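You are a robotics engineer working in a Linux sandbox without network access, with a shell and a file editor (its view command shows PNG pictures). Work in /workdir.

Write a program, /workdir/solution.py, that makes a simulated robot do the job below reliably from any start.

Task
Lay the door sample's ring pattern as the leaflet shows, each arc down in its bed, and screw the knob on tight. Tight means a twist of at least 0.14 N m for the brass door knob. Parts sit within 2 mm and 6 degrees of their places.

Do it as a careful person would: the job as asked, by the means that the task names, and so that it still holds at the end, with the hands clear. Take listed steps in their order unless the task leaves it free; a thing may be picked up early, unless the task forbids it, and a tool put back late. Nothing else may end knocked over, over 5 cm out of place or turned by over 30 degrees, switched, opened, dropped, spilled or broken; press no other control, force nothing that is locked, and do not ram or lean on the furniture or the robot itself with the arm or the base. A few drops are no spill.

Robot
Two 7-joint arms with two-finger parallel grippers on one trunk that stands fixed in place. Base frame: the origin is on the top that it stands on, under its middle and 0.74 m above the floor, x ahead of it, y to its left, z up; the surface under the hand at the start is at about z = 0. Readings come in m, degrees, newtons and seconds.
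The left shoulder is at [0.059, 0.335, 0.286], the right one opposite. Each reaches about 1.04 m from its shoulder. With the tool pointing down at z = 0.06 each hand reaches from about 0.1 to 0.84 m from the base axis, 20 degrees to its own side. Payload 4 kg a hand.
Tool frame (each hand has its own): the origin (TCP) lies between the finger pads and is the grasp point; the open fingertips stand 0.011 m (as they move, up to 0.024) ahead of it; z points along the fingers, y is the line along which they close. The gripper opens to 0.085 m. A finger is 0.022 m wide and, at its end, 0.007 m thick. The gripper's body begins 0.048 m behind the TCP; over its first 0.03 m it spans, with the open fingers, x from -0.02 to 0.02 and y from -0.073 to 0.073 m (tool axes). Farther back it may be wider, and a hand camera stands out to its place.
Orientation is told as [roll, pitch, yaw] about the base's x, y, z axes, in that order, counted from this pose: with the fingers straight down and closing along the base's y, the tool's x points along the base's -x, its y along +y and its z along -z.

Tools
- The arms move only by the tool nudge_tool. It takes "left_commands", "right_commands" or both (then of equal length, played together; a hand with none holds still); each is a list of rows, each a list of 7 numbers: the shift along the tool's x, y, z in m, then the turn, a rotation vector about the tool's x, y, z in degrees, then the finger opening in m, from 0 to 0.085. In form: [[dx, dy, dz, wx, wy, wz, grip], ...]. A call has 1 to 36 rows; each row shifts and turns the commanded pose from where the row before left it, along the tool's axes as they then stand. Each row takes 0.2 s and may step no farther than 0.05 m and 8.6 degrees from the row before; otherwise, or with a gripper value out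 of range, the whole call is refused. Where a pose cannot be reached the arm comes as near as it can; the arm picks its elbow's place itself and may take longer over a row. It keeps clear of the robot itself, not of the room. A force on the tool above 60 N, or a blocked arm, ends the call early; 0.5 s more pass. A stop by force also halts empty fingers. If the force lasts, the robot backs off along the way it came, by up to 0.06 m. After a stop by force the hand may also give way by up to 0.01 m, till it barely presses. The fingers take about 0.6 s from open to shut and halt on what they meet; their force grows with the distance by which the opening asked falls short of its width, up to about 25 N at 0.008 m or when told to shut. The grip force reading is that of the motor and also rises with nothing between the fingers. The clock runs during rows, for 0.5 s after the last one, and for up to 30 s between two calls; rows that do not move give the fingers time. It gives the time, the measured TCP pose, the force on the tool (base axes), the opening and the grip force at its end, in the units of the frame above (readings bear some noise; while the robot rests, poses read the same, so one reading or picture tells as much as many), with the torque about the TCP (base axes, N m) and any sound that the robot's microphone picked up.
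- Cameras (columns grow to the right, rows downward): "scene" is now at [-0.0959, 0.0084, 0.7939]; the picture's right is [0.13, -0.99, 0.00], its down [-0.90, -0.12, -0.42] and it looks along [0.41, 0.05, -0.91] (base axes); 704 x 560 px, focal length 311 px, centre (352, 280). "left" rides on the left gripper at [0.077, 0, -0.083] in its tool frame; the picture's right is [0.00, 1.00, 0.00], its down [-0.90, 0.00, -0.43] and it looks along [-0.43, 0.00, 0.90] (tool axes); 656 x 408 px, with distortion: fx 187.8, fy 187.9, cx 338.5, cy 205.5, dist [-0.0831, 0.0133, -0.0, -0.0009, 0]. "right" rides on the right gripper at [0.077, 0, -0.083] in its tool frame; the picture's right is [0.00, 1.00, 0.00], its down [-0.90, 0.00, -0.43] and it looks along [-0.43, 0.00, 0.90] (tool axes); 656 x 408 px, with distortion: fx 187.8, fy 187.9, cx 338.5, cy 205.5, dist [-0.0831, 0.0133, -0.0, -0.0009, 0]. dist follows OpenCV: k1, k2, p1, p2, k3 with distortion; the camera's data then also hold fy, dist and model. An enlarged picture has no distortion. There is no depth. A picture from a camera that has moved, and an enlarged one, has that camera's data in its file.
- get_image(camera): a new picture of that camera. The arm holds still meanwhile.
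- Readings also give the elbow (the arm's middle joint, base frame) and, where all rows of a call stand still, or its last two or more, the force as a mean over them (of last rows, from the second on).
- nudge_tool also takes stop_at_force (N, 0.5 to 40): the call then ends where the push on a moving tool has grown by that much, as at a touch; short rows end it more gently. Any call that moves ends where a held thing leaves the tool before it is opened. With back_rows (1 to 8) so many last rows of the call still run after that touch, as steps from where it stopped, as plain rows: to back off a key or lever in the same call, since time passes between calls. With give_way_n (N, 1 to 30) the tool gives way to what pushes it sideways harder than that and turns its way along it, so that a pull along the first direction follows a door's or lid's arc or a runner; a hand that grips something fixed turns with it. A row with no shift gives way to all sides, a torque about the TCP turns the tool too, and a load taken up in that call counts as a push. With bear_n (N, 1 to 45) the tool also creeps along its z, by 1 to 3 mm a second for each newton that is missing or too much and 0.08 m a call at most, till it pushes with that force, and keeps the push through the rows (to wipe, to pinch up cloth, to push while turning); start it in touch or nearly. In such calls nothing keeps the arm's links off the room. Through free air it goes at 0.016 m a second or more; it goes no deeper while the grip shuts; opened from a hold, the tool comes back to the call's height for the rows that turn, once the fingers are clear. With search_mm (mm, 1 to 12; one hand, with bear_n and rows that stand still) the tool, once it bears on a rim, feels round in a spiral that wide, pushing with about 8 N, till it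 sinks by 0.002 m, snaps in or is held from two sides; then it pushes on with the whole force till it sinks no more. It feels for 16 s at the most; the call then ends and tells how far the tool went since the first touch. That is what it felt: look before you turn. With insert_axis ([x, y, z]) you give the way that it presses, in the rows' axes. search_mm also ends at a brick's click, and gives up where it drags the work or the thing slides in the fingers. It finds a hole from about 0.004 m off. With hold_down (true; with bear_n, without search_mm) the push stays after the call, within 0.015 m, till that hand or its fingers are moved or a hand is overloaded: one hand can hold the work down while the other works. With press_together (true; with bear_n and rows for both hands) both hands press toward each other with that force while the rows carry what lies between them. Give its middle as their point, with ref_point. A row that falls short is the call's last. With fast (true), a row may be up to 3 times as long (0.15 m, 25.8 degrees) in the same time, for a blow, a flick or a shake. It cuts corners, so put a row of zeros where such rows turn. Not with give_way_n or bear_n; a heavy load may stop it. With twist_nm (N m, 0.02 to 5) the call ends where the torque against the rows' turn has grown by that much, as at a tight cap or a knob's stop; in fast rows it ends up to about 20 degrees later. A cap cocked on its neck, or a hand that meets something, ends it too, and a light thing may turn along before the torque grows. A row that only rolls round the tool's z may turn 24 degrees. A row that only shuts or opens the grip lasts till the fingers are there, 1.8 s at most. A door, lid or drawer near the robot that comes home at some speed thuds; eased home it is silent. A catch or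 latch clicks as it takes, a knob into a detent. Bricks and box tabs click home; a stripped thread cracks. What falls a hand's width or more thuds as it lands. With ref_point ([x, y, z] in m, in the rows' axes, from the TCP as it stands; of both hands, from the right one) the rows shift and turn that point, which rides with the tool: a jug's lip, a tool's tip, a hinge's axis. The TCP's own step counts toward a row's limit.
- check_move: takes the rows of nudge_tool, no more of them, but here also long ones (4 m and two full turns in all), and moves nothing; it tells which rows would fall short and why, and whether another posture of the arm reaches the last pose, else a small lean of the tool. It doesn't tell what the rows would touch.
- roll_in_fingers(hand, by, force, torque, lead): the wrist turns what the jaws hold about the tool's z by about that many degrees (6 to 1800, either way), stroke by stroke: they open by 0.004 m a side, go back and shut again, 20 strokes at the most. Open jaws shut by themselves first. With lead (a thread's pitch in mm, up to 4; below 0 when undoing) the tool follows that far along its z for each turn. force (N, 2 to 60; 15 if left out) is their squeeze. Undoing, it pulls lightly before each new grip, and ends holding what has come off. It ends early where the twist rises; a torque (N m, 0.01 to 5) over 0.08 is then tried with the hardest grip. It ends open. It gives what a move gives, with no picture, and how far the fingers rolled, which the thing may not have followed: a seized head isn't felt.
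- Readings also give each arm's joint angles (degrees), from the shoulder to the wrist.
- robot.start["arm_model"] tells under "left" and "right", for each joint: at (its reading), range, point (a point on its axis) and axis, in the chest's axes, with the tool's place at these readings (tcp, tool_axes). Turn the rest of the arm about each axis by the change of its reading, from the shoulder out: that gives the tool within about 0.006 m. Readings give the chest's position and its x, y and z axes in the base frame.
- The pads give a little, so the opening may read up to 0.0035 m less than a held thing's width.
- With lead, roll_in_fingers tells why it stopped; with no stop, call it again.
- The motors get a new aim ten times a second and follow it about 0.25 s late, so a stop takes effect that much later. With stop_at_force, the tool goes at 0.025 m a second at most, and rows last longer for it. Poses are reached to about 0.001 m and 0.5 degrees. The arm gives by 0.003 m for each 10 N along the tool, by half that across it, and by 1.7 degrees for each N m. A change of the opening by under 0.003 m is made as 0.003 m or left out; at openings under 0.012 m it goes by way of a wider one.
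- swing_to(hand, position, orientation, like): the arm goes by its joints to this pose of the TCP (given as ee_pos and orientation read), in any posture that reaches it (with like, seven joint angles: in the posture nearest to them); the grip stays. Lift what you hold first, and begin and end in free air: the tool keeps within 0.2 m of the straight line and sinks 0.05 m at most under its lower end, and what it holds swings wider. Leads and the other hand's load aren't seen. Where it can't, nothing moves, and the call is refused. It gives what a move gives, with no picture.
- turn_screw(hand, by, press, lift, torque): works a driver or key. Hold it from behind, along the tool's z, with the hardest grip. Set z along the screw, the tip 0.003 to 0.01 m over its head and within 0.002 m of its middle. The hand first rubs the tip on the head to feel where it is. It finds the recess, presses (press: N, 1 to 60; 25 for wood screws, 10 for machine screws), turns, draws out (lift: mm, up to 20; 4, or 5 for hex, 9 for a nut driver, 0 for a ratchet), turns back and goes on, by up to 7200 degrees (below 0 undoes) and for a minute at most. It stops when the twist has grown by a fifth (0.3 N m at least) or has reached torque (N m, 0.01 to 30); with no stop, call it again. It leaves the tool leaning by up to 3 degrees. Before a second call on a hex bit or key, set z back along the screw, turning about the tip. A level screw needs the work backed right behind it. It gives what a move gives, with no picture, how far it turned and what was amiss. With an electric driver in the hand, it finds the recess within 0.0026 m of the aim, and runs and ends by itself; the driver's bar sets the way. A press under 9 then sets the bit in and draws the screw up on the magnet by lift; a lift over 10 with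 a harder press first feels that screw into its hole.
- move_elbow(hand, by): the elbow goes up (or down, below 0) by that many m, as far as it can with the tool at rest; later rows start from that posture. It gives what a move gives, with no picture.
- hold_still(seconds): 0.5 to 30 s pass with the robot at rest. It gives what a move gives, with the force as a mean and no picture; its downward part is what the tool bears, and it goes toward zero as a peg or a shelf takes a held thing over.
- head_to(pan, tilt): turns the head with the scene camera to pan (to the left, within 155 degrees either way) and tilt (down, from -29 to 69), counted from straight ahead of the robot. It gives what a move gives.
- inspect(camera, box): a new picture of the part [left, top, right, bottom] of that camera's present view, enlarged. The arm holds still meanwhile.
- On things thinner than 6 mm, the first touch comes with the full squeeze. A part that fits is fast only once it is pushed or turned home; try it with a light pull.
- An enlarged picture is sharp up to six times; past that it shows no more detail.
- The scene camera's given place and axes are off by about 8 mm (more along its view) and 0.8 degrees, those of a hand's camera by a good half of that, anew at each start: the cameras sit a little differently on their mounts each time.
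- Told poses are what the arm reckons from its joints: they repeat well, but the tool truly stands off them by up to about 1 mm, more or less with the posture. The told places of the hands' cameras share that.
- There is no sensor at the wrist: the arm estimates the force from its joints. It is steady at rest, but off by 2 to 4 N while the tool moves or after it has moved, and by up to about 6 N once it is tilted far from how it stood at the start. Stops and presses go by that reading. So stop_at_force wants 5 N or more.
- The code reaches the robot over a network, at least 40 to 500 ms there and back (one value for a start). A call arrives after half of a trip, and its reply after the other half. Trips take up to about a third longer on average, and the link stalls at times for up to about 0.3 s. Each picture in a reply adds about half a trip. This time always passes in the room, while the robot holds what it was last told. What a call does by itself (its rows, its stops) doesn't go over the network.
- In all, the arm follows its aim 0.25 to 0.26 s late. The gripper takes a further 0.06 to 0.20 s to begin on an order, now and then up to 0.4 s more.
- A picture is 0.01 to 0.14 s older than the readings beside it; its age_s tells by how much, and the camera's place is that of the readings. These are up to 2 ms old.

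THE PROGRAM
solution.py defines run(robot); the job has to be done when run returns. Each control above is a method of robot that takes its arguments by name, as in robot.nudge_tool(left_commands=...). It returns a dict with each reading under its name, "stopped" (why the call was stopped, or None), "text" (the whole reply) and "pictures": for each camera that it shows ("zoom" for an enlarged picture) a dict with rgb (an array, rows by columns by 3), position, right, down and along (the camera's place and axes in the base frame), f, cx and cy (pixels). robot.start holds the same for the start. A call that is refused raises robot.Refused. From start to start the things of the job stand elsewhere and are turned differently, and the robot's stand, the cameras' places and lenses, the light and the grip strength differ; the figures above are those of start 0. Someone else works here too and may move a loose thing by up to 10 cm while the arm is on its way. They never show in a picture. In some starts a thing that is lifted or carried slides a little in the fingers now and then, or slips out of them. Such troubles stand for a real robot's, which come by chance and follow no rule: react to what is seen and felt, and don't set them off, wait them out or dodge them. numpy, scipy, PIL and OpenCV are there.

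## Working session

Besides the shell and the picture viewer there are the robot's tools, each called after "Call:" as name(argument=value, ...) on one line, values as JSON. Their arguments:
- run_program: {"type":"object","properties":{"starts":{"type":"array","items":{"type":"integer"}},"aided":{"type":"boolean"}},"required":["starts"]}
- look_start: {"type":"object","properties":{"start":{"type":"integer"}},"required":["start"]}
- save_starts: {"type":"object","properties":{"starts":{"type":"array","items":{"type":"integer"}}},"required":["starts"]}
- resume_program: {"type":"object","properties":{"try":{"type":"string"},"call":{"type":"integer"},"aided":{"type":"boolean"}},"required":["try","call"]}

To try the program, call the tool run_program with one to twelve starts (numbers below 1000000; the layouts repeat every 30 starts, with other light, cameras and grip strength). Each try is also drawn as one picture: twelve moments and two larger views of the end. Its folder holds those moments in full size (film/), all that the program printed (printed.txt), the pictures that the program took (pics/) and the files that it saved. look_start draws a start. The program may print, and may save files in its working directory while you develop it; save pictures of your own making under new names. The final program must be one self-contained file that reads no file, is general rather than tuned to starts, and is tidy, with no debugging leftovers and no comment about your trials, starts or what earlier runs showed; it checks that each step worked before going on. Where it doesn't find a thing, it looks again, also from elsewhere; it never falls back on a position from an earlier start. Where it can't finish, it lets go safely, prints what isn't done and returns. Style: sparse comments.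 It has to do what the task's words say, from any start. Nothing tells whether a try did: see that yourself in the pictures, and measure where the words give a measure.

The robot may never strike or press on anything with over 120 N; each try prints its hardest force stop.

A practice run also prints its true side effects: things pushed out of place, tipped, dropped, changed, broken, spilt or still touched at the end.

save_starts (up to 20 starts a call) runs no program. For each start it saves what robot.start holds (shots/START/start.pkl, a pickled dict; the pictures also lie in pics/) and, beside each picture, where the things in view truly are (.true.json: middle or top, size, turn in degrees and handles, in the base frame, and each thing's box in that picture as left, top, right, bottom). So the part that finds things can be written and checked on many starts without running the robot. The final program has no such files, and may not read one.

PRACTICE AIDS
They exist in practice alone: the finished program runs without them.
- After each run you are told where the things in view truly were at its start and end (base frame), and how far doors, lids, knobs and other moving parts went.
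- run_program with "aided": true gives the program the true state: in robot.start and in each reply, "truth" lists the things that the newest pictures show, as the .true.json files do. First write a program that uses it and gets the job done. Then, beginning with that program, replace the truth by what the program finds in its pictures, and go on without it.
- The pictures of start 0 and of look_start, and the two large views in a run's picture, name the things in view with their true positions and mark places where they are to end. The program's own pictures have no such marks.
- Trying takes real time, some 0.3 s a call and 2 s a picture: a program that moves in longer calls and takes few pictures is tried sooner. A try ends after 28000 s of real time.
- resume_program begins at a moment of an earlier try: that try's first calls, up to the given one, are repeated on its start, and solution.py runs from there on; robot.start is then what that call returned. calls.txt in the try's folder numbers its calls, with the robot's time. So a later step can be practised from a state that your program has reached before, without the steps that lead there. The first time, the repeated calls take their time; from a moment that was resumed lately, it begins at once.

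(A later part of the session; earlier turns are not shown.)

```bash
cd /workdir; cat runs/004_start0/printed.txt | cut -c1-330; ls runs/004_start0/ runs/004_start0/pics; cat runs/004_start0/calls.txt | cut -c1-200 | head; cd runs/004_start0/pics; python3 -c "
import cv2,glob,numpy as np
f=sorted(glob.glob('*zoom*.png'));print(f)
i=[cv2.imread(x) for x in f]
cv2.imwrite('/workdir/v/a.png',np.vstack([np.hstack(i[0:2]),np.hstack(i[2:4])]))
"
```

```text
CHECK {'stopped': None, 'text': 'every row is in reach', 'every row is in reach': ''}
real 0.74678635597229 [] None 3.0 [0.3501, 0.45, 0.2996] [-0.2, -0.2, 0.0] [-91.7, 22.2, -91.0, 104.5, 22.7, 76.7, 175.3] [0.0442, 0.4829, 0.6778] [1.0, -1.7, -0.9] [0.35, 0.45, 0.3] [0, 0, 0]
t: 3.0
left_ee_pos: [0.3501, 0.45, 0.2996]
left_orientation: [-0.2, -0.2, 0.0]
left_wrist_force: [1.0, -1.7, -0.9]
left_moment: [0.19, 0.1, 0.12]
left_gripper_width: 0.0853
left_finger_force: 0.0
left_joint angles: [-91.7, 22.2, -91.0, 104.5, 22.7, 76.7, 175.3]
left_elbow: [0.0442, 0.4829, 0.6778]
right_ee_pos: [0.3628, -0.1003, 0.345]
right_orientation: [0.0, 0.0, 0.0]
right_wrist_force: [-0.4, -0.4, 0.2]
right_moment: [0.07, -0.02, 0.0]
right_gripper_width: 0.0853
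right_finger_force: 0.2
right_joint angles: [20.5, 10.6, -20.2, 88.5, 3.7, 81.6, 139.1]
right_elbow: [0.132, -0.309, 0.6998]
left joints allow a turn about the tool's z of: [50.0, -360.0]
chest position: [-0.0, -0.0001, 0.2858]
chest axes: [[1.0, 0.0, 0.0], [0.0, 1.0, 0.0], [0.0, 0.0, 1.0]]
head pan, tilt: [7.5, 65.4]
CHECK {'stopped': None, 'text': 'every row is in reach', 'every row is in reach': ''}
real 0.5839452743530273 [] None 5.6 [0.4219, -0.0091, 0.1349] [-0.1, 0.0, 0.1] [29.4, 35.5, -18.9, 93.1, 13.5, 53.7, 127.1] [0.2741, -0.2161, 0.629] [-2.1, -0.6, 2.1] [ 0.422 -0.01   0.135] [0, 0, 0]
inspect 0.7041833400726318 1.74 times; it has an f, cx and cy of its own ['stopped', 'text', '1.74 times; it has an f, cx and cy of its own', 'pictures']
CHECK {'stopped': None, 'text': 'every row is in reach', 'every row is in reach': ''}
real 0.4026350975036621 [] None 8.0 [0.4223, -0.0098, 0.0747] [0.0, 0.0, 0.1] [31.2, 40.7, -15.9, 96.6, 14.7, 44.9, 126.2] [0.2959, -0.1939, 0.6063] [-2.2, -2.0, 2.0] [ 0.422 -0.01   0.075] [0, 0, 0]
inspect 0.4780099391937256 1.74 times; it has an f, cx and cy of its own ['stopped', 'text', '1.74 times; it has an f, cx and cy of its own', 'pictures']
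CHECK {'stopped': None, 'text': 'every row is in reach', 'every row is in reach': ''}
real 0.6586055755615234 [] None 11.5 [0.3921, 0.041, 0.1352] [-0.1, -0.3, 59.9] [25.8, 41.0, -37.2, 89.9, 27.9, 58.3, 168.8] [0.3089, -0.2172, 0.6061] [-0.8, -1.2, 0.8] [0.392      0.04196152 0.135     ] [0, 0, 60]
inspect 0.6740896701812744 1.74 times; it has an f, cx and cy of its own ['stopped', 'text', '1.74 times; it has an f, cx and cy of its own', 'pictures']
CHECK {'stopped': None, 'text': 'right hand would fall short: row 8 (row 8: joint 6, 7 at its end (1 is at the shoulder); short by 0.005 m and 8.0 degrees; another posture of the arm reaches the last pose)', 'right hand would fall short': 'row 8 (row 8: joint 6, 7 at its end (1 is at the shoulder); short by 0.005 m and 8.0 degre
real 0.7496826648712158 [] None 15.3 [0.3377, 0.0412, 0.1352] [0.2, -0.1, 112.0] [19.0, 89.4, -117.4, 96.3, 85.9, 117.0, 175.6] [0.4621, -0.2072, 0.2961] [-0.7, 0.5, 2.1] [0.332      0.04196152 0.135     ] [0, 0, 120]
inspect 0.5198993682861328 1.74 times; it has an f, cx and cy of its own ['stopped', 'text', '1.74 times; it has an f, cx and cy of its own', 'pictures']
CHECK {'stopped': None, 'text': 'right hand would fall short: row 1, 2, 3, 4, 5, 6, 7, 8, 9 (row 1: joint 6, 7 at its end (1 is at the shoulder); short by 0.006 m and 7.0 degrees; another posture of the arm reaches the last pose)', 'right hand would fall short': 'row 1, 2, 3, 4, 5, 6, 7, 8, 9 (row 1: joint 6, 7 at its end (1 is 
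real 0.2961437702178955 [] None 17.4 [0.3363, 0.0414, 0.1353] [0.2, 0.0, 112.1] [19.1, 89.3, -117.3, 96.4, 85.8, 117.0, 175.4] [0.462, -0.2061, 0.2961] [-0.4, 0.9, 2.4] [ 0.302 -0.01   0.135] [0, 0, 180]
inspect 0.5993766784667969 1.74 times; it has an f, cx and cy of its own ['stopped', 'text', '1.74 times; it has an f, cx and cy of its own', 'pictures']
CHECK {'stopped': None, 'text': 'right hand would fall short: row 1, 2, 3, 4, 5, 6, 7, 8, 9, 10, 11, 12, 13, 14, 15, 16 (row 1: joint 6, 7 at its end (1 is at the shoulder); short by 0.006 m and 8.0 degrees; another posture of the arm reaches the last pose)', 'right hand would fall short': 'row 1, 2, 3, 4, 5, 6, 7, 8, 9, 10, 11,
real 0.30724644660949707 [] None 19.5 [0.3356, 0.04, 0.1353] [-0.3, 0.1, 112.6] [19.1, 89.2, -117.2, 97.1, 85.9, 117.0, 175.3] [0.4619, -0.2061, 0.2969] [-0.2, -0.5, 0.5] [ 0.332      -0.06196152  0.135     ] [0, 0, 240]
inspect 0.4529280662536621 1.74 times; it has an f, cx and cy of its own ['stopped', 'text', '1.74 times; it has an f, cx and cy of its own', 'pictures']
CHECK {'stopped': None, 'text': 'right hand would fall short: row 1, 2, 3, 4, 5, 6, 7, 8, 9, 10, 11, 12, 13, 14, 15, 16 (row 1: joint 6, 7 at its end (1 is at the shoulder); short by 0.007 m and 8.0 degrees; another posture of the arm reaches the last pose)', 'right hand would fall short': 'row 1, 2, 3, 4, 5, 6, 7, 8, 9, 10, 11,
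real 0.2946128845214844 [] None 21.7 [0.3341, 0.0389, 0.1351] [-0.3, 0.1, 113.1] [19.0, 89.3, -117.2, 97.4, 85.7, 116.9, 175.5] [0.4618, -0.2072, 0.2971] [1.0, 0.4, 1.0] [ 0.332      -0.06196152  0.075     ] [0, 0, 240]
inspect 0.43965911865234375 1.74 times; it has an f, cx and cy of its own ['stopped', 'text', '1.74 times; it has an f, cx and cy of its own', 'pictures']
CHECK {'stopped': None, 'text': 'right hand would fall short: row 1, 2 (row 1: joint 6, 7 at its end (1 is at the shoulder); short by 0.03 m and 3.0 degrees; another posture of the arm reaches the last pose)', 'right hand would fall short': 'row 1, 2 (row 1: joint 6, 7 at its end (1 is at the shoulder); short by 0.03 m and 3.0 d
real 0.3501746654510498 [] None 23.7 [0.332, 0.0396, 0.1449] [-0.3, 0.1, 113.6] [19.3, 88.1, -117.5, 96.9, 84.6, 117.2, 175.7] [0.4611, -0.2052, 0.3061] [-1.8, -0.4, 0.7] [0.332      0.04196152 0.215     ] [0, 0, 120]
inspect 0.42795777320861816 1.74 times; it has an f, cx and cy of its own ['stopped', 'text', '1.74 times; it has an f, cx and cy of its own', 'pictures']
runs/004_start0/:
calls.txt
film
film.png
log.pkl
pics
printed.txt
solution.py

runs/004_start0/pics:
000_left.json
000_left.png
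000_right.json
000_right.png
000_scene.json
000_scene.png
006_zoom.json
006_zoom.png
009_zoom.json
009_zoom.png
013_zoom.json
013_zoom.png
016_zoom.json
016_zoom.png
020_zoom.json
020_zoom.png
023_zoom.json
023_zoom.png
026_zoom.json
026_zoom.png
030_zoom.json
030_zoom.png
1 0.2 s check_move
2 3.0 s nudge_tool
3 3.4 s check_move
4 5.6 s nudge_tool
5 6.0 s inspect
6 6.6 s check_move
7 8.0 s nudge_tool
8 8.4 s inspect
9 9.0 s check_move
10 11.5 s nudge_tool
['006_zoom.png', '009_zoom.png', '013_zoom.png', '016_zoom.png', '020_zoom.png', '023_zoom.png', '026_zoom.png', '030_zoom.png']
```

View /workdir/v/a.png

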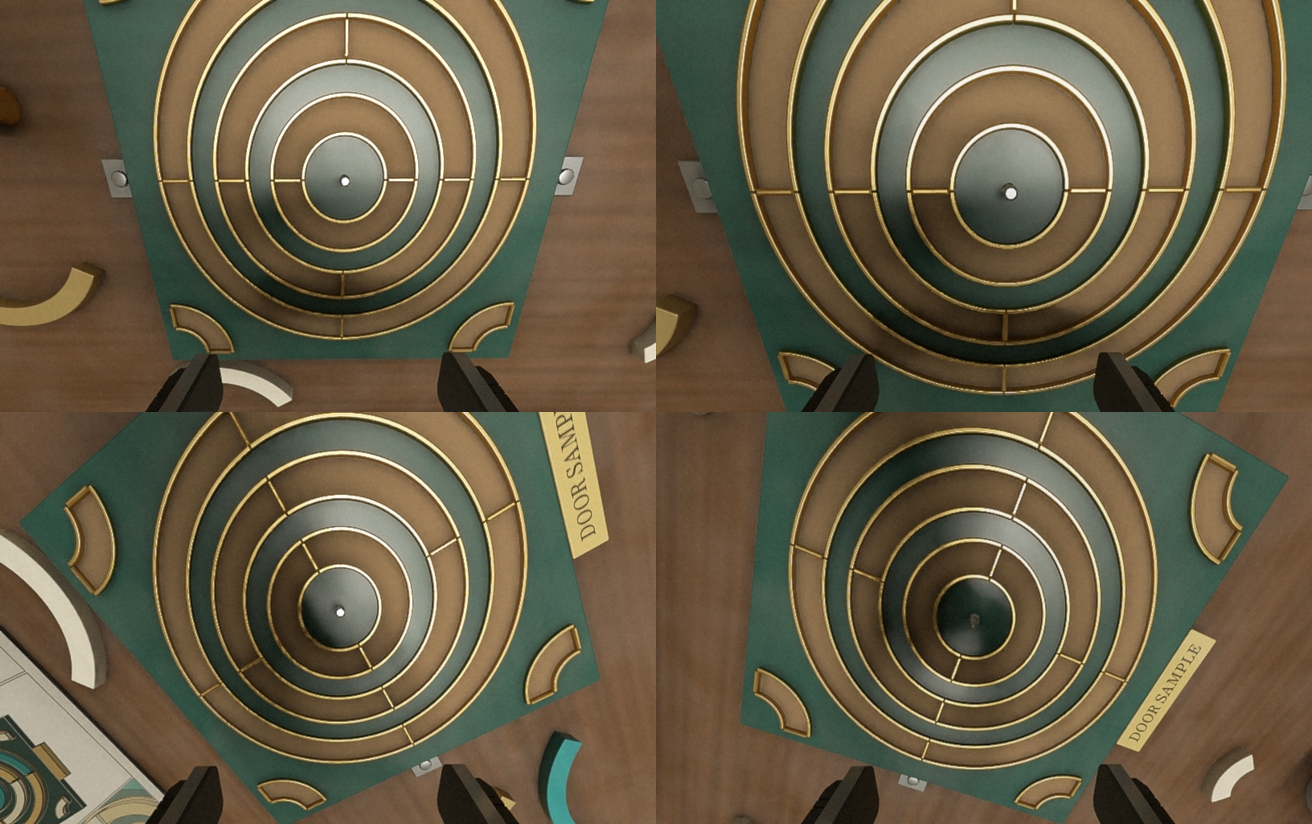

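View /workdir/runs/004_start0/film.png

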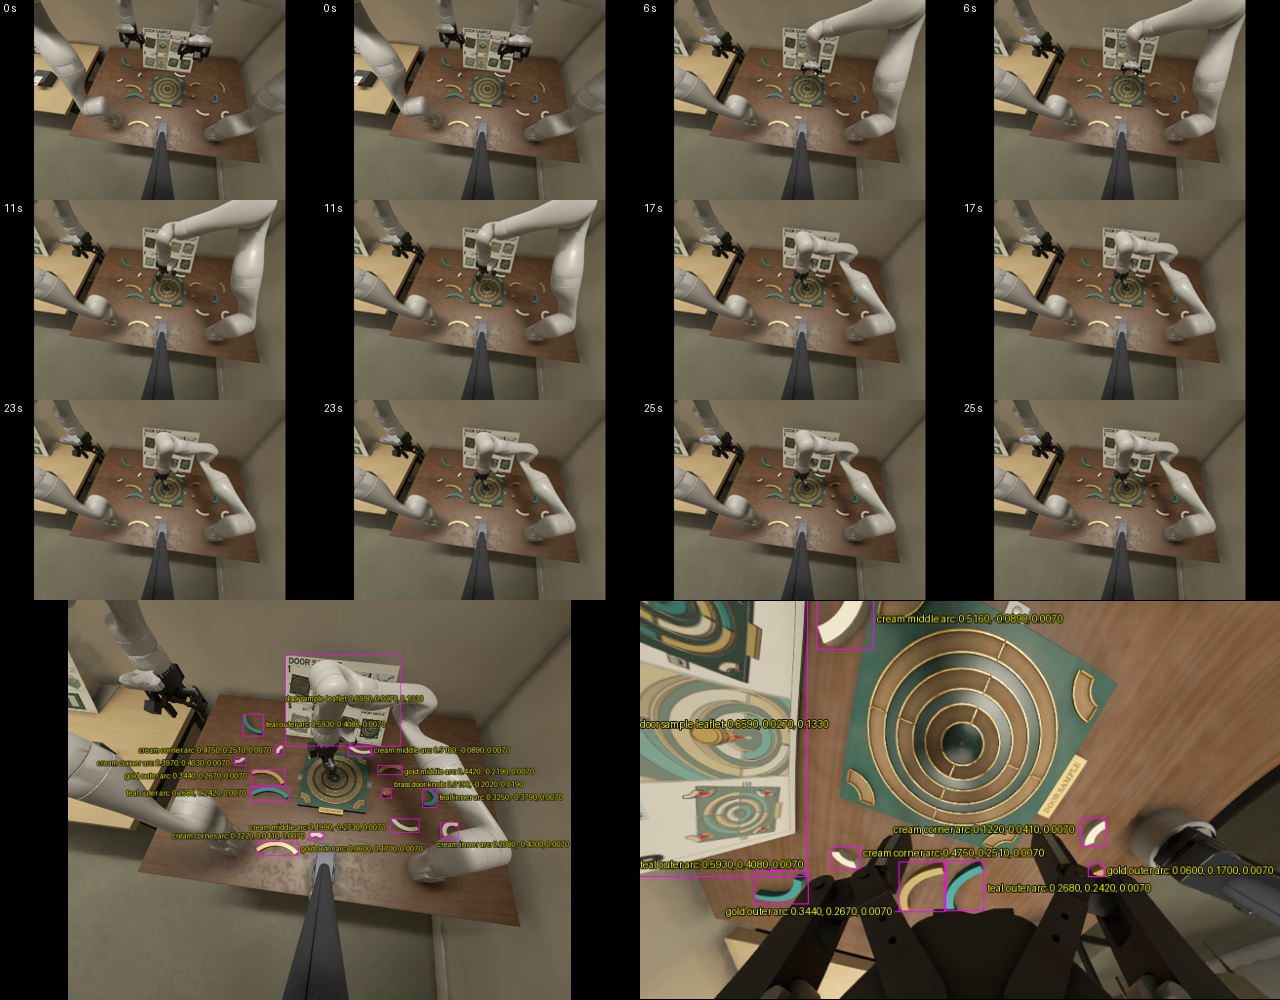

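```bash
mkdir -p /workdir/dev && cd /workdir/dev && cat > kin0.py <<'E'
import numpy as np, pickle, time
from scipy.spatial.transform import Rotation as Ro
R0=np.diag([-1.,1,-1])
def rot(o): return Ro.from_euler('xyz',o,degrees=True).as_matrix()@R0
def rpy(R): return Ro.from_matrix(R@R0).as_euler('xyz',degrees=True)
def rodr(a,t):
    K=np.array([[0,-a[2],a[1]],[a[2],0,-a[0]],[-a[1],a[0],0]])
    return np.eye(3)+np.sin(t)*K+(1-np.cos(t))*K@K
class Kin:
    def __init__(s,start,h):
        m=start['arm_model'][h];c=np.array(start['chest position'])
        s.at=np.radians(m['at']);s.lim=np.radians(m['range']);s.pt=np.array(m['point'])+c
        s.ax=np.array(m['axis']);s.ax/=np.linalg.norm(s.ax,axis=1)[:,None]
        s.tcp=np.array(m['tcp'])+c;s.R=np.array(m['tool_axes']).T
    def fk(s,q):
        R=np.eye(3);t=np.zeros(3);P=[];A=[]
        for i in range(7):
            P.append(R@s.pt[i]+t);A.append(R@s.ax[i])
            r=rodr(s.ax[i],q[i]-s.at[i]);t=t+R@(s.pt[i]-r@s.pt[i]);R=R@r
        return R@s.tcp+t,R@s.R,np.array(P),np.array(A)
    def ik(s,p,R,q,free=(0,1,3,4,5,6)):
        q=np.array(q,float);free=list(free)
        for it in range(80):
            pp,RR,P,A=s.fk(q)
            e=np.r_[p-pp,Ro.from_matrix(R@RR.T).as_rotvec()*.3]
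            if np.linalg.norm(e)<1e-4: break
            J=np.vstack([np.cross(A,pp-P).T,A.T*.3])[:,free]
            d=J.T@np.linalg.solve(J@J.T+1e-4*np.eye(6),e)
            q[free]+=d/max(1,np.abs(d).max()/.4)
        return (q+np.pi)%(2*np.pi)-np.pi,np.linalg.norm(e)
class X:
    def __init__(s,robot):
        s.robot=robot;s.r=robot.start;s.log=[];s.k={h:Kin(robot.start,h) for h in('left','right')};s.g={'left':.085,'right':.085}
    def show(s,h,tag=''):
        r=s.r;print(tag,r['stopped'],r['t'],r[h+'_ee_pos'],r[h+'_orientation'],r[h+'_joint angles'],'F',r[h+'_wrist_force'],r[h+'_moment'],'w',r[h+'_gripper_width'],r[h+'_finger_force'])
    def swing(s,h,p,R):
        q,e=s.k[h].ik(np.array(p),R,np.radians([0,30,0,100,0,50,0]))
        q2,e2=s.k[h].ik(np.array(p),R,np.r_[q[:6],np.pi*.9])
        if e2<e and e>1e-3:q,e=q2,e2
        try: s.r=s.robot.swing_to(hand=h,position=list(map(float,p)),orientation=list(map(float,rpy(R))),like=list(map(float,np.degrees(q))))
        except s.robot.Refused as x: print('REFUSED',x)
        s.show(h,'swing %s %.4f'%(np.degrees(q).round(),e))
    def rows(s,h,p,R1,step=.04):
        r=s.r;P=np.array(r[h+'_ee_pos']);R=rot(r[h+'_orientation'])
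        w=Ro.from_matrix(R.T@R1).as_rotvec();d=np.array(p)-P
        n=int(max(1,np.ceil(np.linalg.norm(d)/step),np.ceil(np.degrees(np.linalg.norm(w))/8)))
        rows=[]
        for i in range(n):
            rows.append([*map(float,R.T@d/n),*map(float,np.degrees(w)/n),s.g[h]]);R=R@Ro.from_rotvec(w/n).as_matrix()
        return rows
    def go(s,h,p,R1,step=.04,**k):
        s.r=s.robot.nudge_tool(**{h+'_commands':s.rows(h,p,R1,step)},**k);s.show(h,'go %s'%np.round(p,4))
    def grip(s,h,g):
        s.g[h]=g;s.r=s.robot.nudge_tool(**{h+'_commands':[[0,0,0,0,0,0,g]]});s.show(h,'grip')
    def look(s,h,box,tag=''):
        z=s.robot.inspect(camera=h,box=list(map(float,box)))
        s.log.append(dict(h=h,tag=tag,r={k:v for k,v in s.r.items() if k!='pictures'},pic=z['pictures']['zoom']))
    def save(s): pickle.dump(s.log,open('log.pkl','wb'))
E
cat > e3.py <<'E'
def run(robot):
    x=X(robot)
    x.swing('left',[0.25,0.6,0.3],rot([0,0,-30]))
    C=np.array([.362,-.01,0.015])
    for yaw in (0,-60,-120,-180,-240):
        for hh in (.16,.07):
            R=rot([0,0,yaw]);p=C+[0,0,hh]-R[:,0]*0.055
            x.swing('right',p,R)
            x.look('right',[140,10,536,256],'door')
    # oblique close views
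    for yaw,pit,tgt in ((0,-35,[.25,-.01,.02]),(0,-35,[.362,-.01,.02]),(0,-35,[.27,-.11,.02]),(0,-40,[.319,-.202,.02])):
        R=rot([0,0,yaw])@Ro.from_euler('y',pit,degrees=True).as_matrix()
        p=np.array(tgt)-R@np.array([0.01,0,0.085])
        print('z',R[:,2])
        x.swing('right',p,R)
        x.look('right',[338-55,205-55,338+55,205+15],'obl')
    # parts
    for t in robot.start['truth']:
        if 'leaf' in t['name'] or t['centre'][1]>0.3 or t['centre'][0]>.45 or t['centre'][0]<.25: continue
        c=np.array(t['centre'])
        for yaw in (-30,-150):
            R=rot([0,0,yaw]);p=c+[0,0,.08]-R[:,0]*0.06
            x.swing('right',p,R)
            x.look('right',[190,30,486,230],t['name']+str(t['centre']))
    x.save()
E
cat kin0.py e3.py > ../solution.py
```

```text
(no output)
```

Call:
run_program(starts=[0], aided=true)

```text
start 0: the program ran to its end; ended at 155 s after 53 calls; force stops 0; side effects: none; picture: runs/005_start0/film.png
truly, at the start (base frame, m): cream inner arc middle [0.208, -0.43, 0.007], turned -31.0 degrees; teal inner arc middle [0.325, -0.379, 0.007], turned 160.0 degrees; gold middle arc middle [0.439, -0.443, 0.007], turned -167.0 degrees; cream middle arc middle [0.199, -0.273, 0.007], turned 76.0 degrees; gold middle arc middle [0.442, -0.219, 0.007], turned -72.0 degrees; cream middle arc middle [0.516, -0.089, 0.007], turned 77.0 degrees; teal outer arc middle [0.268, 0.242, 0.007], turned -89.0 degrees; gold outer arc middle [0.06, 0.17, 0.007], turned -87.0 degrees; teal outer arc middle [0.593, 0.408, 0.007], turned 47.0 degrees; gold outer arc middle [0.344, 0.267, 0.007], turned -103.0 degrees; cream corner arc middle [0.397, 0.403, 0.007], turned 127.0 degrees; cream corner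 arc middle [0.122, 0.041, 0.007], turned -89.0 degrees; cream corner arc middle [0.475, 0.251, 0.007], turned -21.0 degrees; cream corner arc middle [0.158, 0.514, 0.007], turned -31.0 degrees; brass door knob middle [0.319, -0.202, 0.019], turned -48.0 degrees; door sample leaflet middle [0.659, 0.027, 0.133], turned -91.0 degrees
truly, at the end (base frame, m): cream inner arc middle [0.208, -0.43, 0.007], turned -31.0 degrees; teal inner arc middle [0.325, -0.379, 0.007], turned 160.0 degrees; gold middle arc middle [0.439, -0.443, 0.007], turned -167.0 degrees; cream middle arc middle [0.199, -0.273, 0.007], turned 76.0 degrees; gold middle arc middle [0.442, -0.219, 0.007], turned -72.0 degrees; cream middle arc middle [0.516, -0.089, 0.007], turned 77.0 degrees; teal outer arc middle [0.268, 0.242, 0.007], turned -89.0 degrees; gold outer arc middle [0.06, 0.17, 0.007], turned -87.0 degrees; teal outer arc middle [0.593, 0.408, 0.007], turned 47.0 degrees; gold outer arc middle [0.344, 0.267, 0.007], turned -103.0 degrees; cream corner arc middle [0.397, 0.403, 0.007], turned 127.0 degrees; cream corner arc middle [0.122, 0.041, 0.007], turned -89.0 degrees; cream corner arc middle [0.475, 0.251, 0.007], turned -21.0 degrees; brass door knob middle [0.319, -0.202, 0.019], turned -48.0 degrees
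.1, -34.9, -0.1] [73.8, 31.7, -1.6, 127.6, 75.0, 35.8, 36.3] F [-1.7, -1.6, 0.4] [0.37, 0.01, -0.07] w 0.0853 0.1
swing [-14.  24.   0. 126.   0.  30. 164.] 0.0001 None 69.0 [0.3767, -0.4092, 0.0868] [0.0, -0.1, -30.1] [-17.3, 24.2, -4.0, 126.4, 3.5, 29.4, 160.5] F [1.0, -1.0, 1.1] [0.39, 0.29, -0.04] w 0.0853 0.1
swing [-21.  16.   0. 143.   0.  21.  51.] 0.0000 None 76.3 [0.2732, -0.4088, 0.0867] [-0.1, 0.0, -150.1] [-20.1, 16.1, 0.7, 143.2, -0.6, 20.9, 51.3] F [1.7, 1.3, 1.9] [-0.09, 0.26, 0.08] w 0.0853 0.1
swing [-19.  35.   0. 103.  -0.  42. 169.] 0.0000 None 84.0 [0.4911, -0.4734, 0.0869] [0.0, 0.2, -30.3] [-18.7, 35.4, -0.2, 102.2, 0.0, 42.6, 168.3] F [-0.1, 1.5, 1.9] [-0.15, -0.03, 0.07] w 0.0853 0.1
swing [-24.  27.   0. 121.   0.  32.  54.] 0.0000 None 91.5 [0.3875, -0.4732, 0.0868] [0.0, 0.2, -149.7] [-24.3, 26.7, -0.4, 121.0, 0.1, 32.2, 54.1] F [0.1, -0.1, 1.6] [0.11, 0.07, 0.0] w 0.0853 0.0
swing [ 10.  34.   0. 105.   0.  41. 140.] 0.0000 None 97.5 [0.4942, -0.249, 0.0864] [-0.2, 0.1, -30.2] [10.5, 34.2, 0.1, 104.9, 0.0, 41.1, 139.3] F [-2.0, -2.0, 2.2] [0.38, -0.28, 0.08] w 0.0853 0.1
swing [ 14.  25.   0. 124.   0.  31.  16.] 0.0000 None 105.5 [0.3899, -0.2492, 0.0869] [0.0, -0.1, -149.9] [14.2, 25.2, 0.9, 124.0, -0.7, 30.8, 17.4] F [-1.0, 1.8, 1.7] [-0.12, -0.27, 0.06] w 0.0853 0.1
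swing [64. 51.  0. 68. -0. 61. 86.] 0.0000 None 110.6 [0.3197, 0.2115, 0.0865] [0.2, 0.0, -30.0] [63.3, 51.0, -2.0, 68.6, 1.8, 60.3, 84.6] F [1.4, -1.3, 2.0] [0.29, 0.25, 0.1] w 0.0853 0.1
swing [ 74.  47.   0.  78.  -0.  55. -44.] 0.0000 None 118.8 [0.216, 0.2123, 0.087] [-0.2, 0.0, -149.9] [73.8, 46.5, 0.0, 78.3, -0.2, 55.1, -43.6] F [-1.5, 0.0, 0.5] [0.14, -0.23, 0.04] w 0.0853 0.1
swing [59. 59.  0. 50. -0. 71. 91.] 0.0000 None 127.3 [0.3959, 0.2365, 0.0866] [0.0, -0.1, -30.0] [58.5, 59.4, -2.0, 49.9, 1.9, 70.7, 89.8] F [-0.4, 0.1, 2.5] [0.11, 0.01, 0.07] w 0.0853 0.0
swing [ 68.  53.   0.  65.  -0.  62. -38.] 0.0000 None 135.4 [0.2921, 0.237, 0.0868] [-0.1, 0.1, -149.9] [68.1, 52.4, 1.1, 65.3, -1.0, 62.2, -36.9] F [-0.5, -1.5, 4.2] [0.41, -0.11, 0.06] w 0.0853 0.1
swing [ 17.  22.   0. 126.   0.  32. 133.] 0.0000 None 145.7 [0.3709, -0.2318, 0.0989] [0.2, -0.1, -29.9] [17.5, 22.2, 0.4, 126.0, -0.3, 31.6, 133.2] F [0.6, -0.7, 1.2] [0.26, 0.06, 0.0] w 0.0853 0.0
swing [ 25.  14.   0. 142.   0.  24.   5.] 0.0000 None 154.0 [0.2672, -0.2319, 0.0989] [0.1, 0.0, -150.0] [25.4, 13.6, 0.2, 142.0, 0.1, 24.3, 4.7] F [-1.2, 0.5, 1.4] [0.06, -0.17, 0.04] w 0.0853 0.2
```

```bash
cd /workdir; head -20 runs/005_start0/printed.txt | cut -c1-200; cat > dev/mont.py <<'E'
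import pickle,sys,cv2,numpy as np
def mont(ims,out,cols=2,scale=1):
    ims=[cv2.resize(i,None,fx=scale,fy=scale,interpolation=cv2.INTER_AREA) if scale!=1 else i for i in ims]
    H=max(i.shape[0] for i in ims);W=max(i.shape[1] for i in ims)
    ims=[np.pad(i,((0,H-i.shape[0]),(0,W-i.shape[1]),(0,0))) for i in ims]
    while len(ims)%cols: ims.append(ims[0]*0)
    cv2.imwrite(out,np.vstack([np.hstack(ims[i:i+cols]) for i in range(0,len(ims),cols)])[...,::-1])
if __name__=='__main__':
    L=pickle.load(open(sys.argv[1],'rb'))
    mont([L[int(i)]['pic']['rgb'] for i in sys.argv[3:]],sys.argv[2])
E
python3 dev/mont.py runs/005_start0/log.pkl v/a.png 10 11 12 13; python3 dev/mont.py runs/005_start0/log.pkl v/b.png 14 16 20 22 24 25
```

```text
swing [-55.   4.   0. 104.  -0.  72. -95.] 0.0000 None 13.4 [0.2502, 0.6002, 0.2998] [-0.1, 0.0, -30.2] [-52.3, 4.2, 3.0, 103.6, -0.3, 72.3, -94.4] F [-1.0, -2.5, -3.5] [0.41, -0.2, 0.07] w 0.0853 0.0
swing [ 42.  30.   0.  91.   0.  58. 138.] 0.0000 None 15.7 [0.4173, -0.0103, 0.1745] [0.0, 0.1, 0.0] [42.4, 30.3, 1.2, 91.4, -0.8, 58.4, 139.1] F [0.5, 0.3, 2.3] [-0.13, 0.07, 0.09] w 0.0853 0.0
swing [ 42.  38.   0.  97.   0.  45. 138.] 0.0000 None 18.1 [0.4171, -0.0101, 0.0847] [0.1, 0.1, 0.0] [40.5, 37.9, -1.7, 97.4, 1.3, 44.6, 137.3] F [-0.1, 0.4, 1.9] [0.01, 0.05, 0.08] w 0.0853 0.1
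swing [ 39.  24.   0. 102.  -0.  54.  81.] 0.0000 None 22.7 [0.3893, -0.0576, 0.1754] [0.2, 0.1, -59.9] [39.6, 24.1, 0.4, 101.9, -0.3, 53.8, 81.0] F [-0.8, 0.2, 1.5] [0.04, 0.08, -0.08] w 0.0853 0.1
swing [ 39.  33.   0. 108.   0.  39.  81.] 0.0000 None 25.1 [0.3893, -0.0571, 0.0848] [0.1, 0.1, -59.9] [38.1, 33.1, -1.8, 108.0, 1.4, 38.9, 79.4] F [0.4, -0.7, 1.9] [0.14, -0.04, 0.07] w 0.0853 0.0
swing [ 45.  20.   0. 109.  -0.  51.  15.] 0.0000 None 30.2 [0.3342, -0.0577, 0.1751] [0.2, 0.0, -119.8] [45.4, 19.6, 0.8, 109.3, -0.2, 51.0, 15.8] F [-0.6, -0.9, 1.6] [0.19, -0.12, -0.07] w 0.0853 0.
swing [ 45.  29.   0. 116.   0.  35.  15.] 0.0000 None 32.7 [0.3344, -0.0578, 0.0853] [0.1, 0.0, -119.8] [44.9, 29.4, 0.3, 115.7, 0.0, 34.9, 15.6] F [-0.5, 1.5, 1.0] [-0.18, -0.14, 0.13] w 0.0853 0.0
swing [ 52.  22.   0. 106.  -0.  52. -52.] 0.0000 None 37.8 [0.3072, -0.0095, 0.1754] [-0.3, 0.2, -179.8] [52.7, 21.5, 0.7, 106.2, -0.4, 52.0, -51.6] F [0.8, -0.3, 2.0] [0.17, 0.14, -0.12] w 0.0853 0.
swing [ 52.  31.   0. 112.   0.  37. -52.] 0.0000 None 40.3 [0.3065, -0.0104, 0.0842] [-0.2, 0.1, -179.8] [52.5, 30.9, 0.5, 112.7, -0.5, 36.2, -51.4] F [0.7, 0.4, 1.1] [0.01, 0.06, 0.21] w 0.0853 0.2
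swing [  53.   28.    0.   96.   -0.   57. -113.] 0.0000 None 45.1 [0.3346, 0.0375, 0.1751] [-0.1, 0.0, 120.2] [53.5, 27.7, 0.7, 95.8, -0.4, 56.3, -112.5] F [-0.8, 0.3, 2.0] [-0.01, -0.2, -0.05] w 0.0
swing [  53.   36.    0.  102.   -0.   42. -113.] 0.0000 None 47.5 [0.3343, 0.0371, 0.0848] [-0.1, 0.0, 120.3] [53.7, 35.8, 0.9, 101.9, -0.8, 42.2, -112.1] F [-1.0, 0.2, 2.7] [0.15, -0.07, -0.02] w 0.
z [ 0.57357644  0.         -0.81915204]
swing [ 95.  31.   0. 130.  61.  41.  30.] 0.0001 None 56.4 [0.209, -0.0096, 0.0953] [-0.1, -35.0, 0.0] [93.1, 31.3, -2.2, 129.4, 61.7, 41.8, 29.6] F [-0.7, 0.0, 0.6] [0.3, -0.11, -0.11] w 0.0853 0.1
z [ 0.57357644  0.         -0.81915204]
swing [ 75.  32.   0. 128.  75.  35.  36.] 0.0000 None 58.9 [0.3216, -0.0098, 0.0957] [-0.1, -34.9, -0.1] [73.8, 31.7, -1.6, 127.6, 75.0, 35.8, 36.3] F [-1.7, -1.6, 0.4] [0.37, 0.01, -0.07] w 0.0853 0
z [ 0.57357644  0.         -0.81915204]
REFUSED it found no way there; nothing moved
swing [ 92.  27.   0. 148.  80.  36.  10.] 0.0000 None 58.9 [0.3216, -0.0098, 0.0957] [-0.1, -34.9, -0.1] [73.8, 31.7, -1.6, 127.6, 75.0, 35.8, 36.3] F [-1.7, -1.6, 0.4] [0.37, 0.01, -0.07] w 0.0853 0
z [ 0.64278761  0.         -0.76604444]
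REFUSED it found no way there; nothing moved
```

View /workdir/v/a.png

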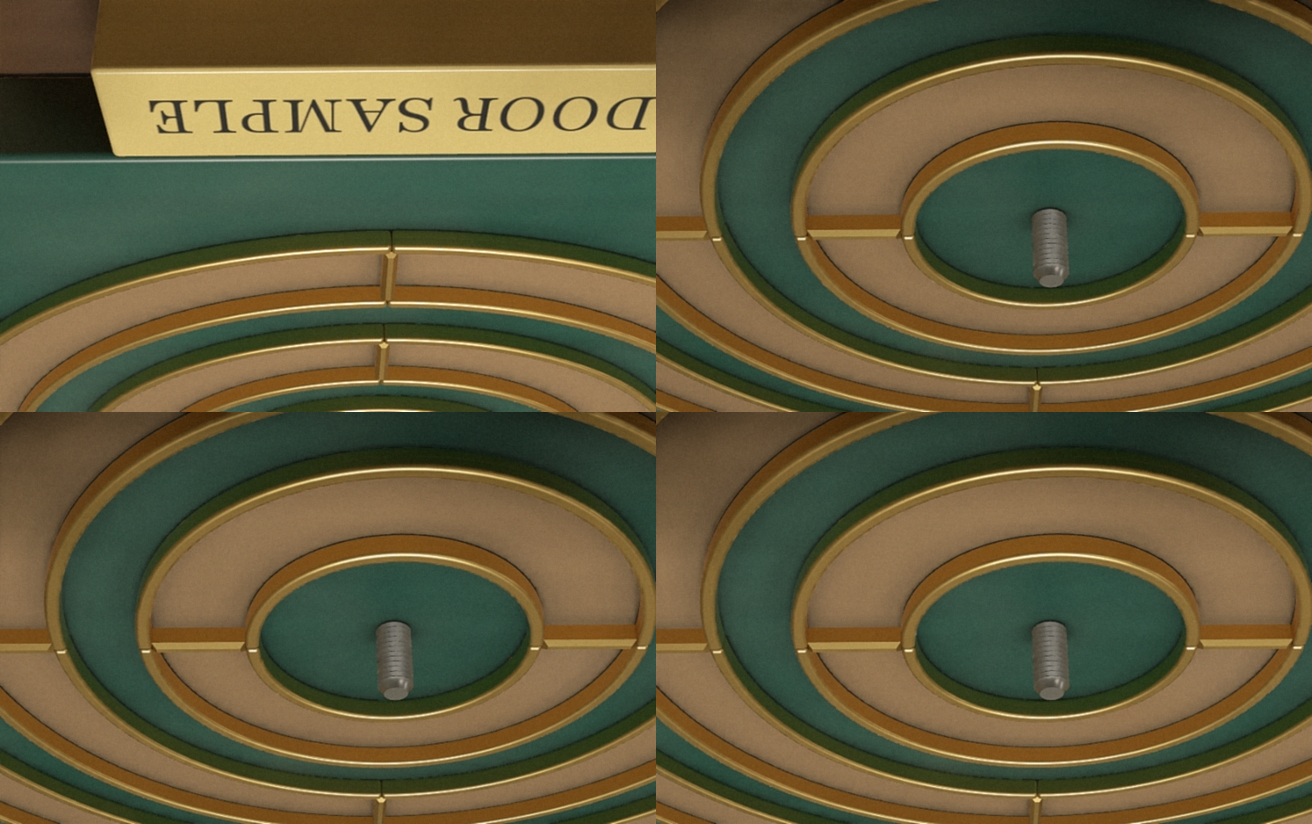

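View /workdir/v/b.png

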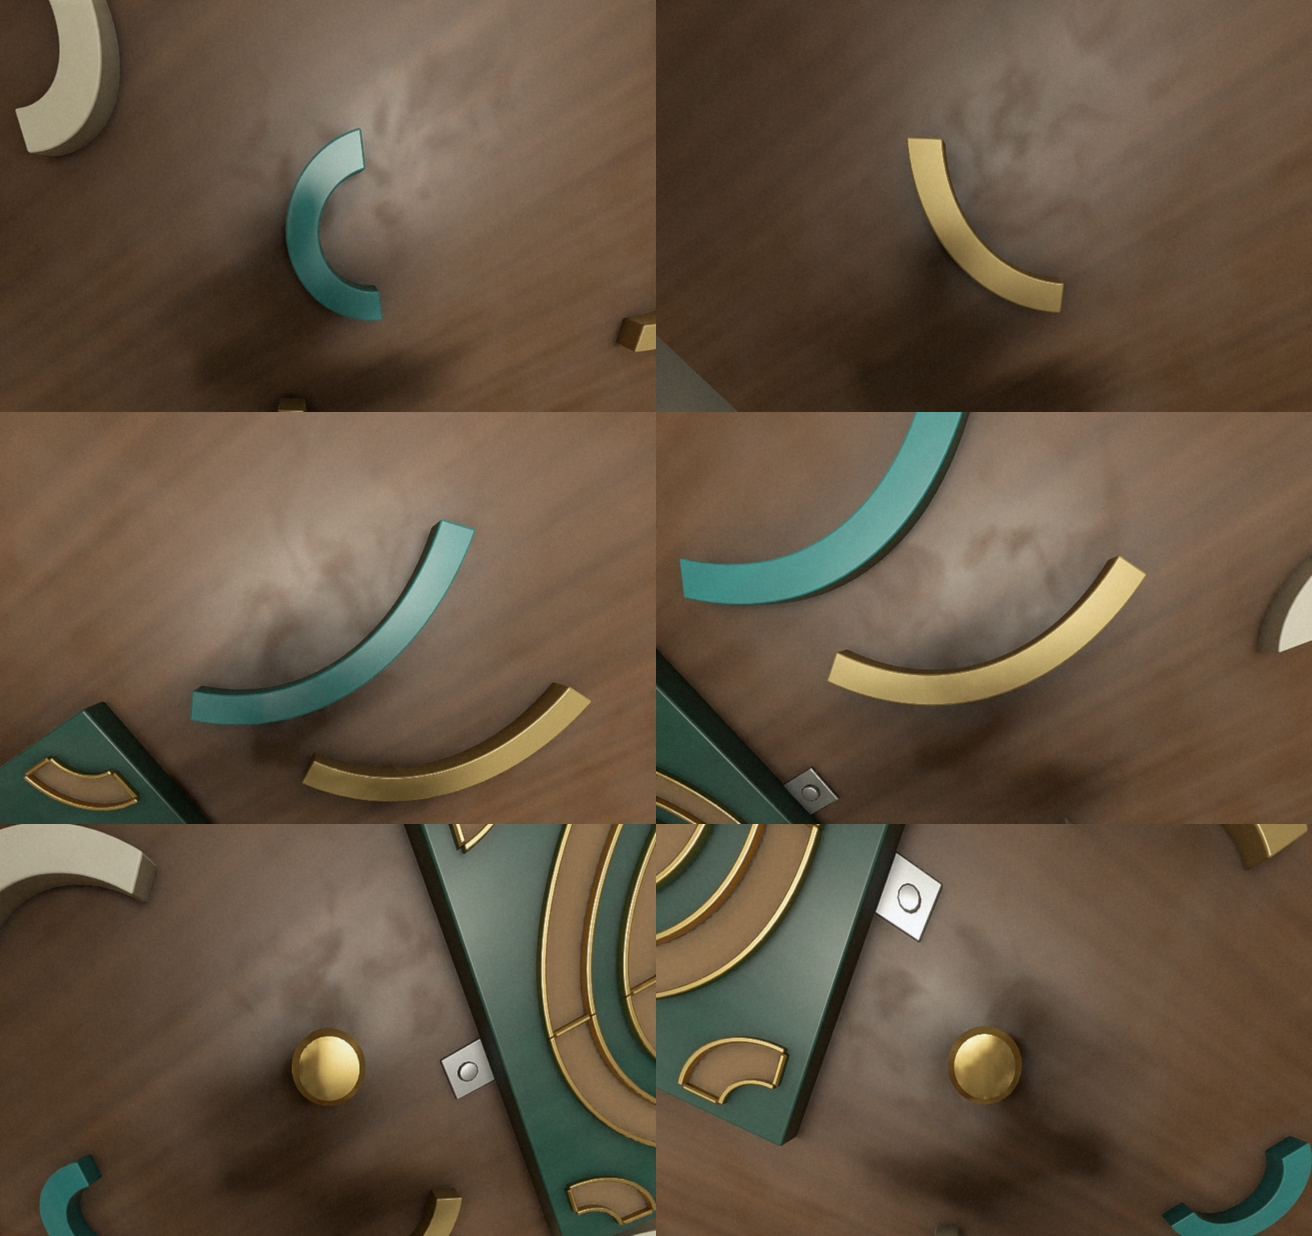

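```bash
cd /workdir/dev; cat > cal0.py <<'E'
import pickle,numpy as np,cv2
from scipy.spatial.transform import Rotation as Ro
from scipy.optimize import least_squares
from scipy.ndimage import map_coordinates,gaussian_filter
from mont import mont
L=pickle.load(open('../runs/005_start0/log.pkl','rb'))
def cam(p,c):
    R=np.array([p['right'],p['down'],p['along']]).T;R=Ro.from_matrix(R).as_matrix()
    return p['position']+R@c[:3],R@Ro.from_rotvec(c[3:6]).as_matrix()
def proj(p,c,X):
    o,R=cam(p,c);x=(X-o)@R;f=p['f']*(1+(c[6] if len(c)>6 else 0))
    return x[...,:2]/x[...,2:]*f+[p['cx']-.5,p['cy']-.5]
def ortho(p,c,cx,cy,z,half,res):
    g=np.arange(-half,half,res);Y,Xx=np.meshgrid(-g,-g)
    X=np.stack([Xx+cx,Y+cy,Xx*0+z],-1);uv=proj(p,c,X).astype(np.float32)
    return cv2.remap(p['rgb'],uv[...,0],uv[...,1],cv2.INTER_CUBIC)
if __name__=='__main__':
    mont([ortho(L[i]['pic'],np.zeros(6),.362,-.01,.02,.15,.0005) for i in (0,2,6,7)],'../v/a.png')
    print({k:v for k,v in L[0]['pic'].items() if k!='rgb'})
E
python3 cal0.py
```

```text
{'position': array([ 0.3409, -0.0106,  0.2579]), 'right': array([3.0e-04, 1.0e+00, 2.7e-03]), 'down': array([ 0.9022, -0.0015,  0.4312]), 'along': array([ 0.4312,  0.0024, -0.9022]), 'f': 270.9, 'cx': 327.1, 'cy': 327.7, 'age_s': 0.024}
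```

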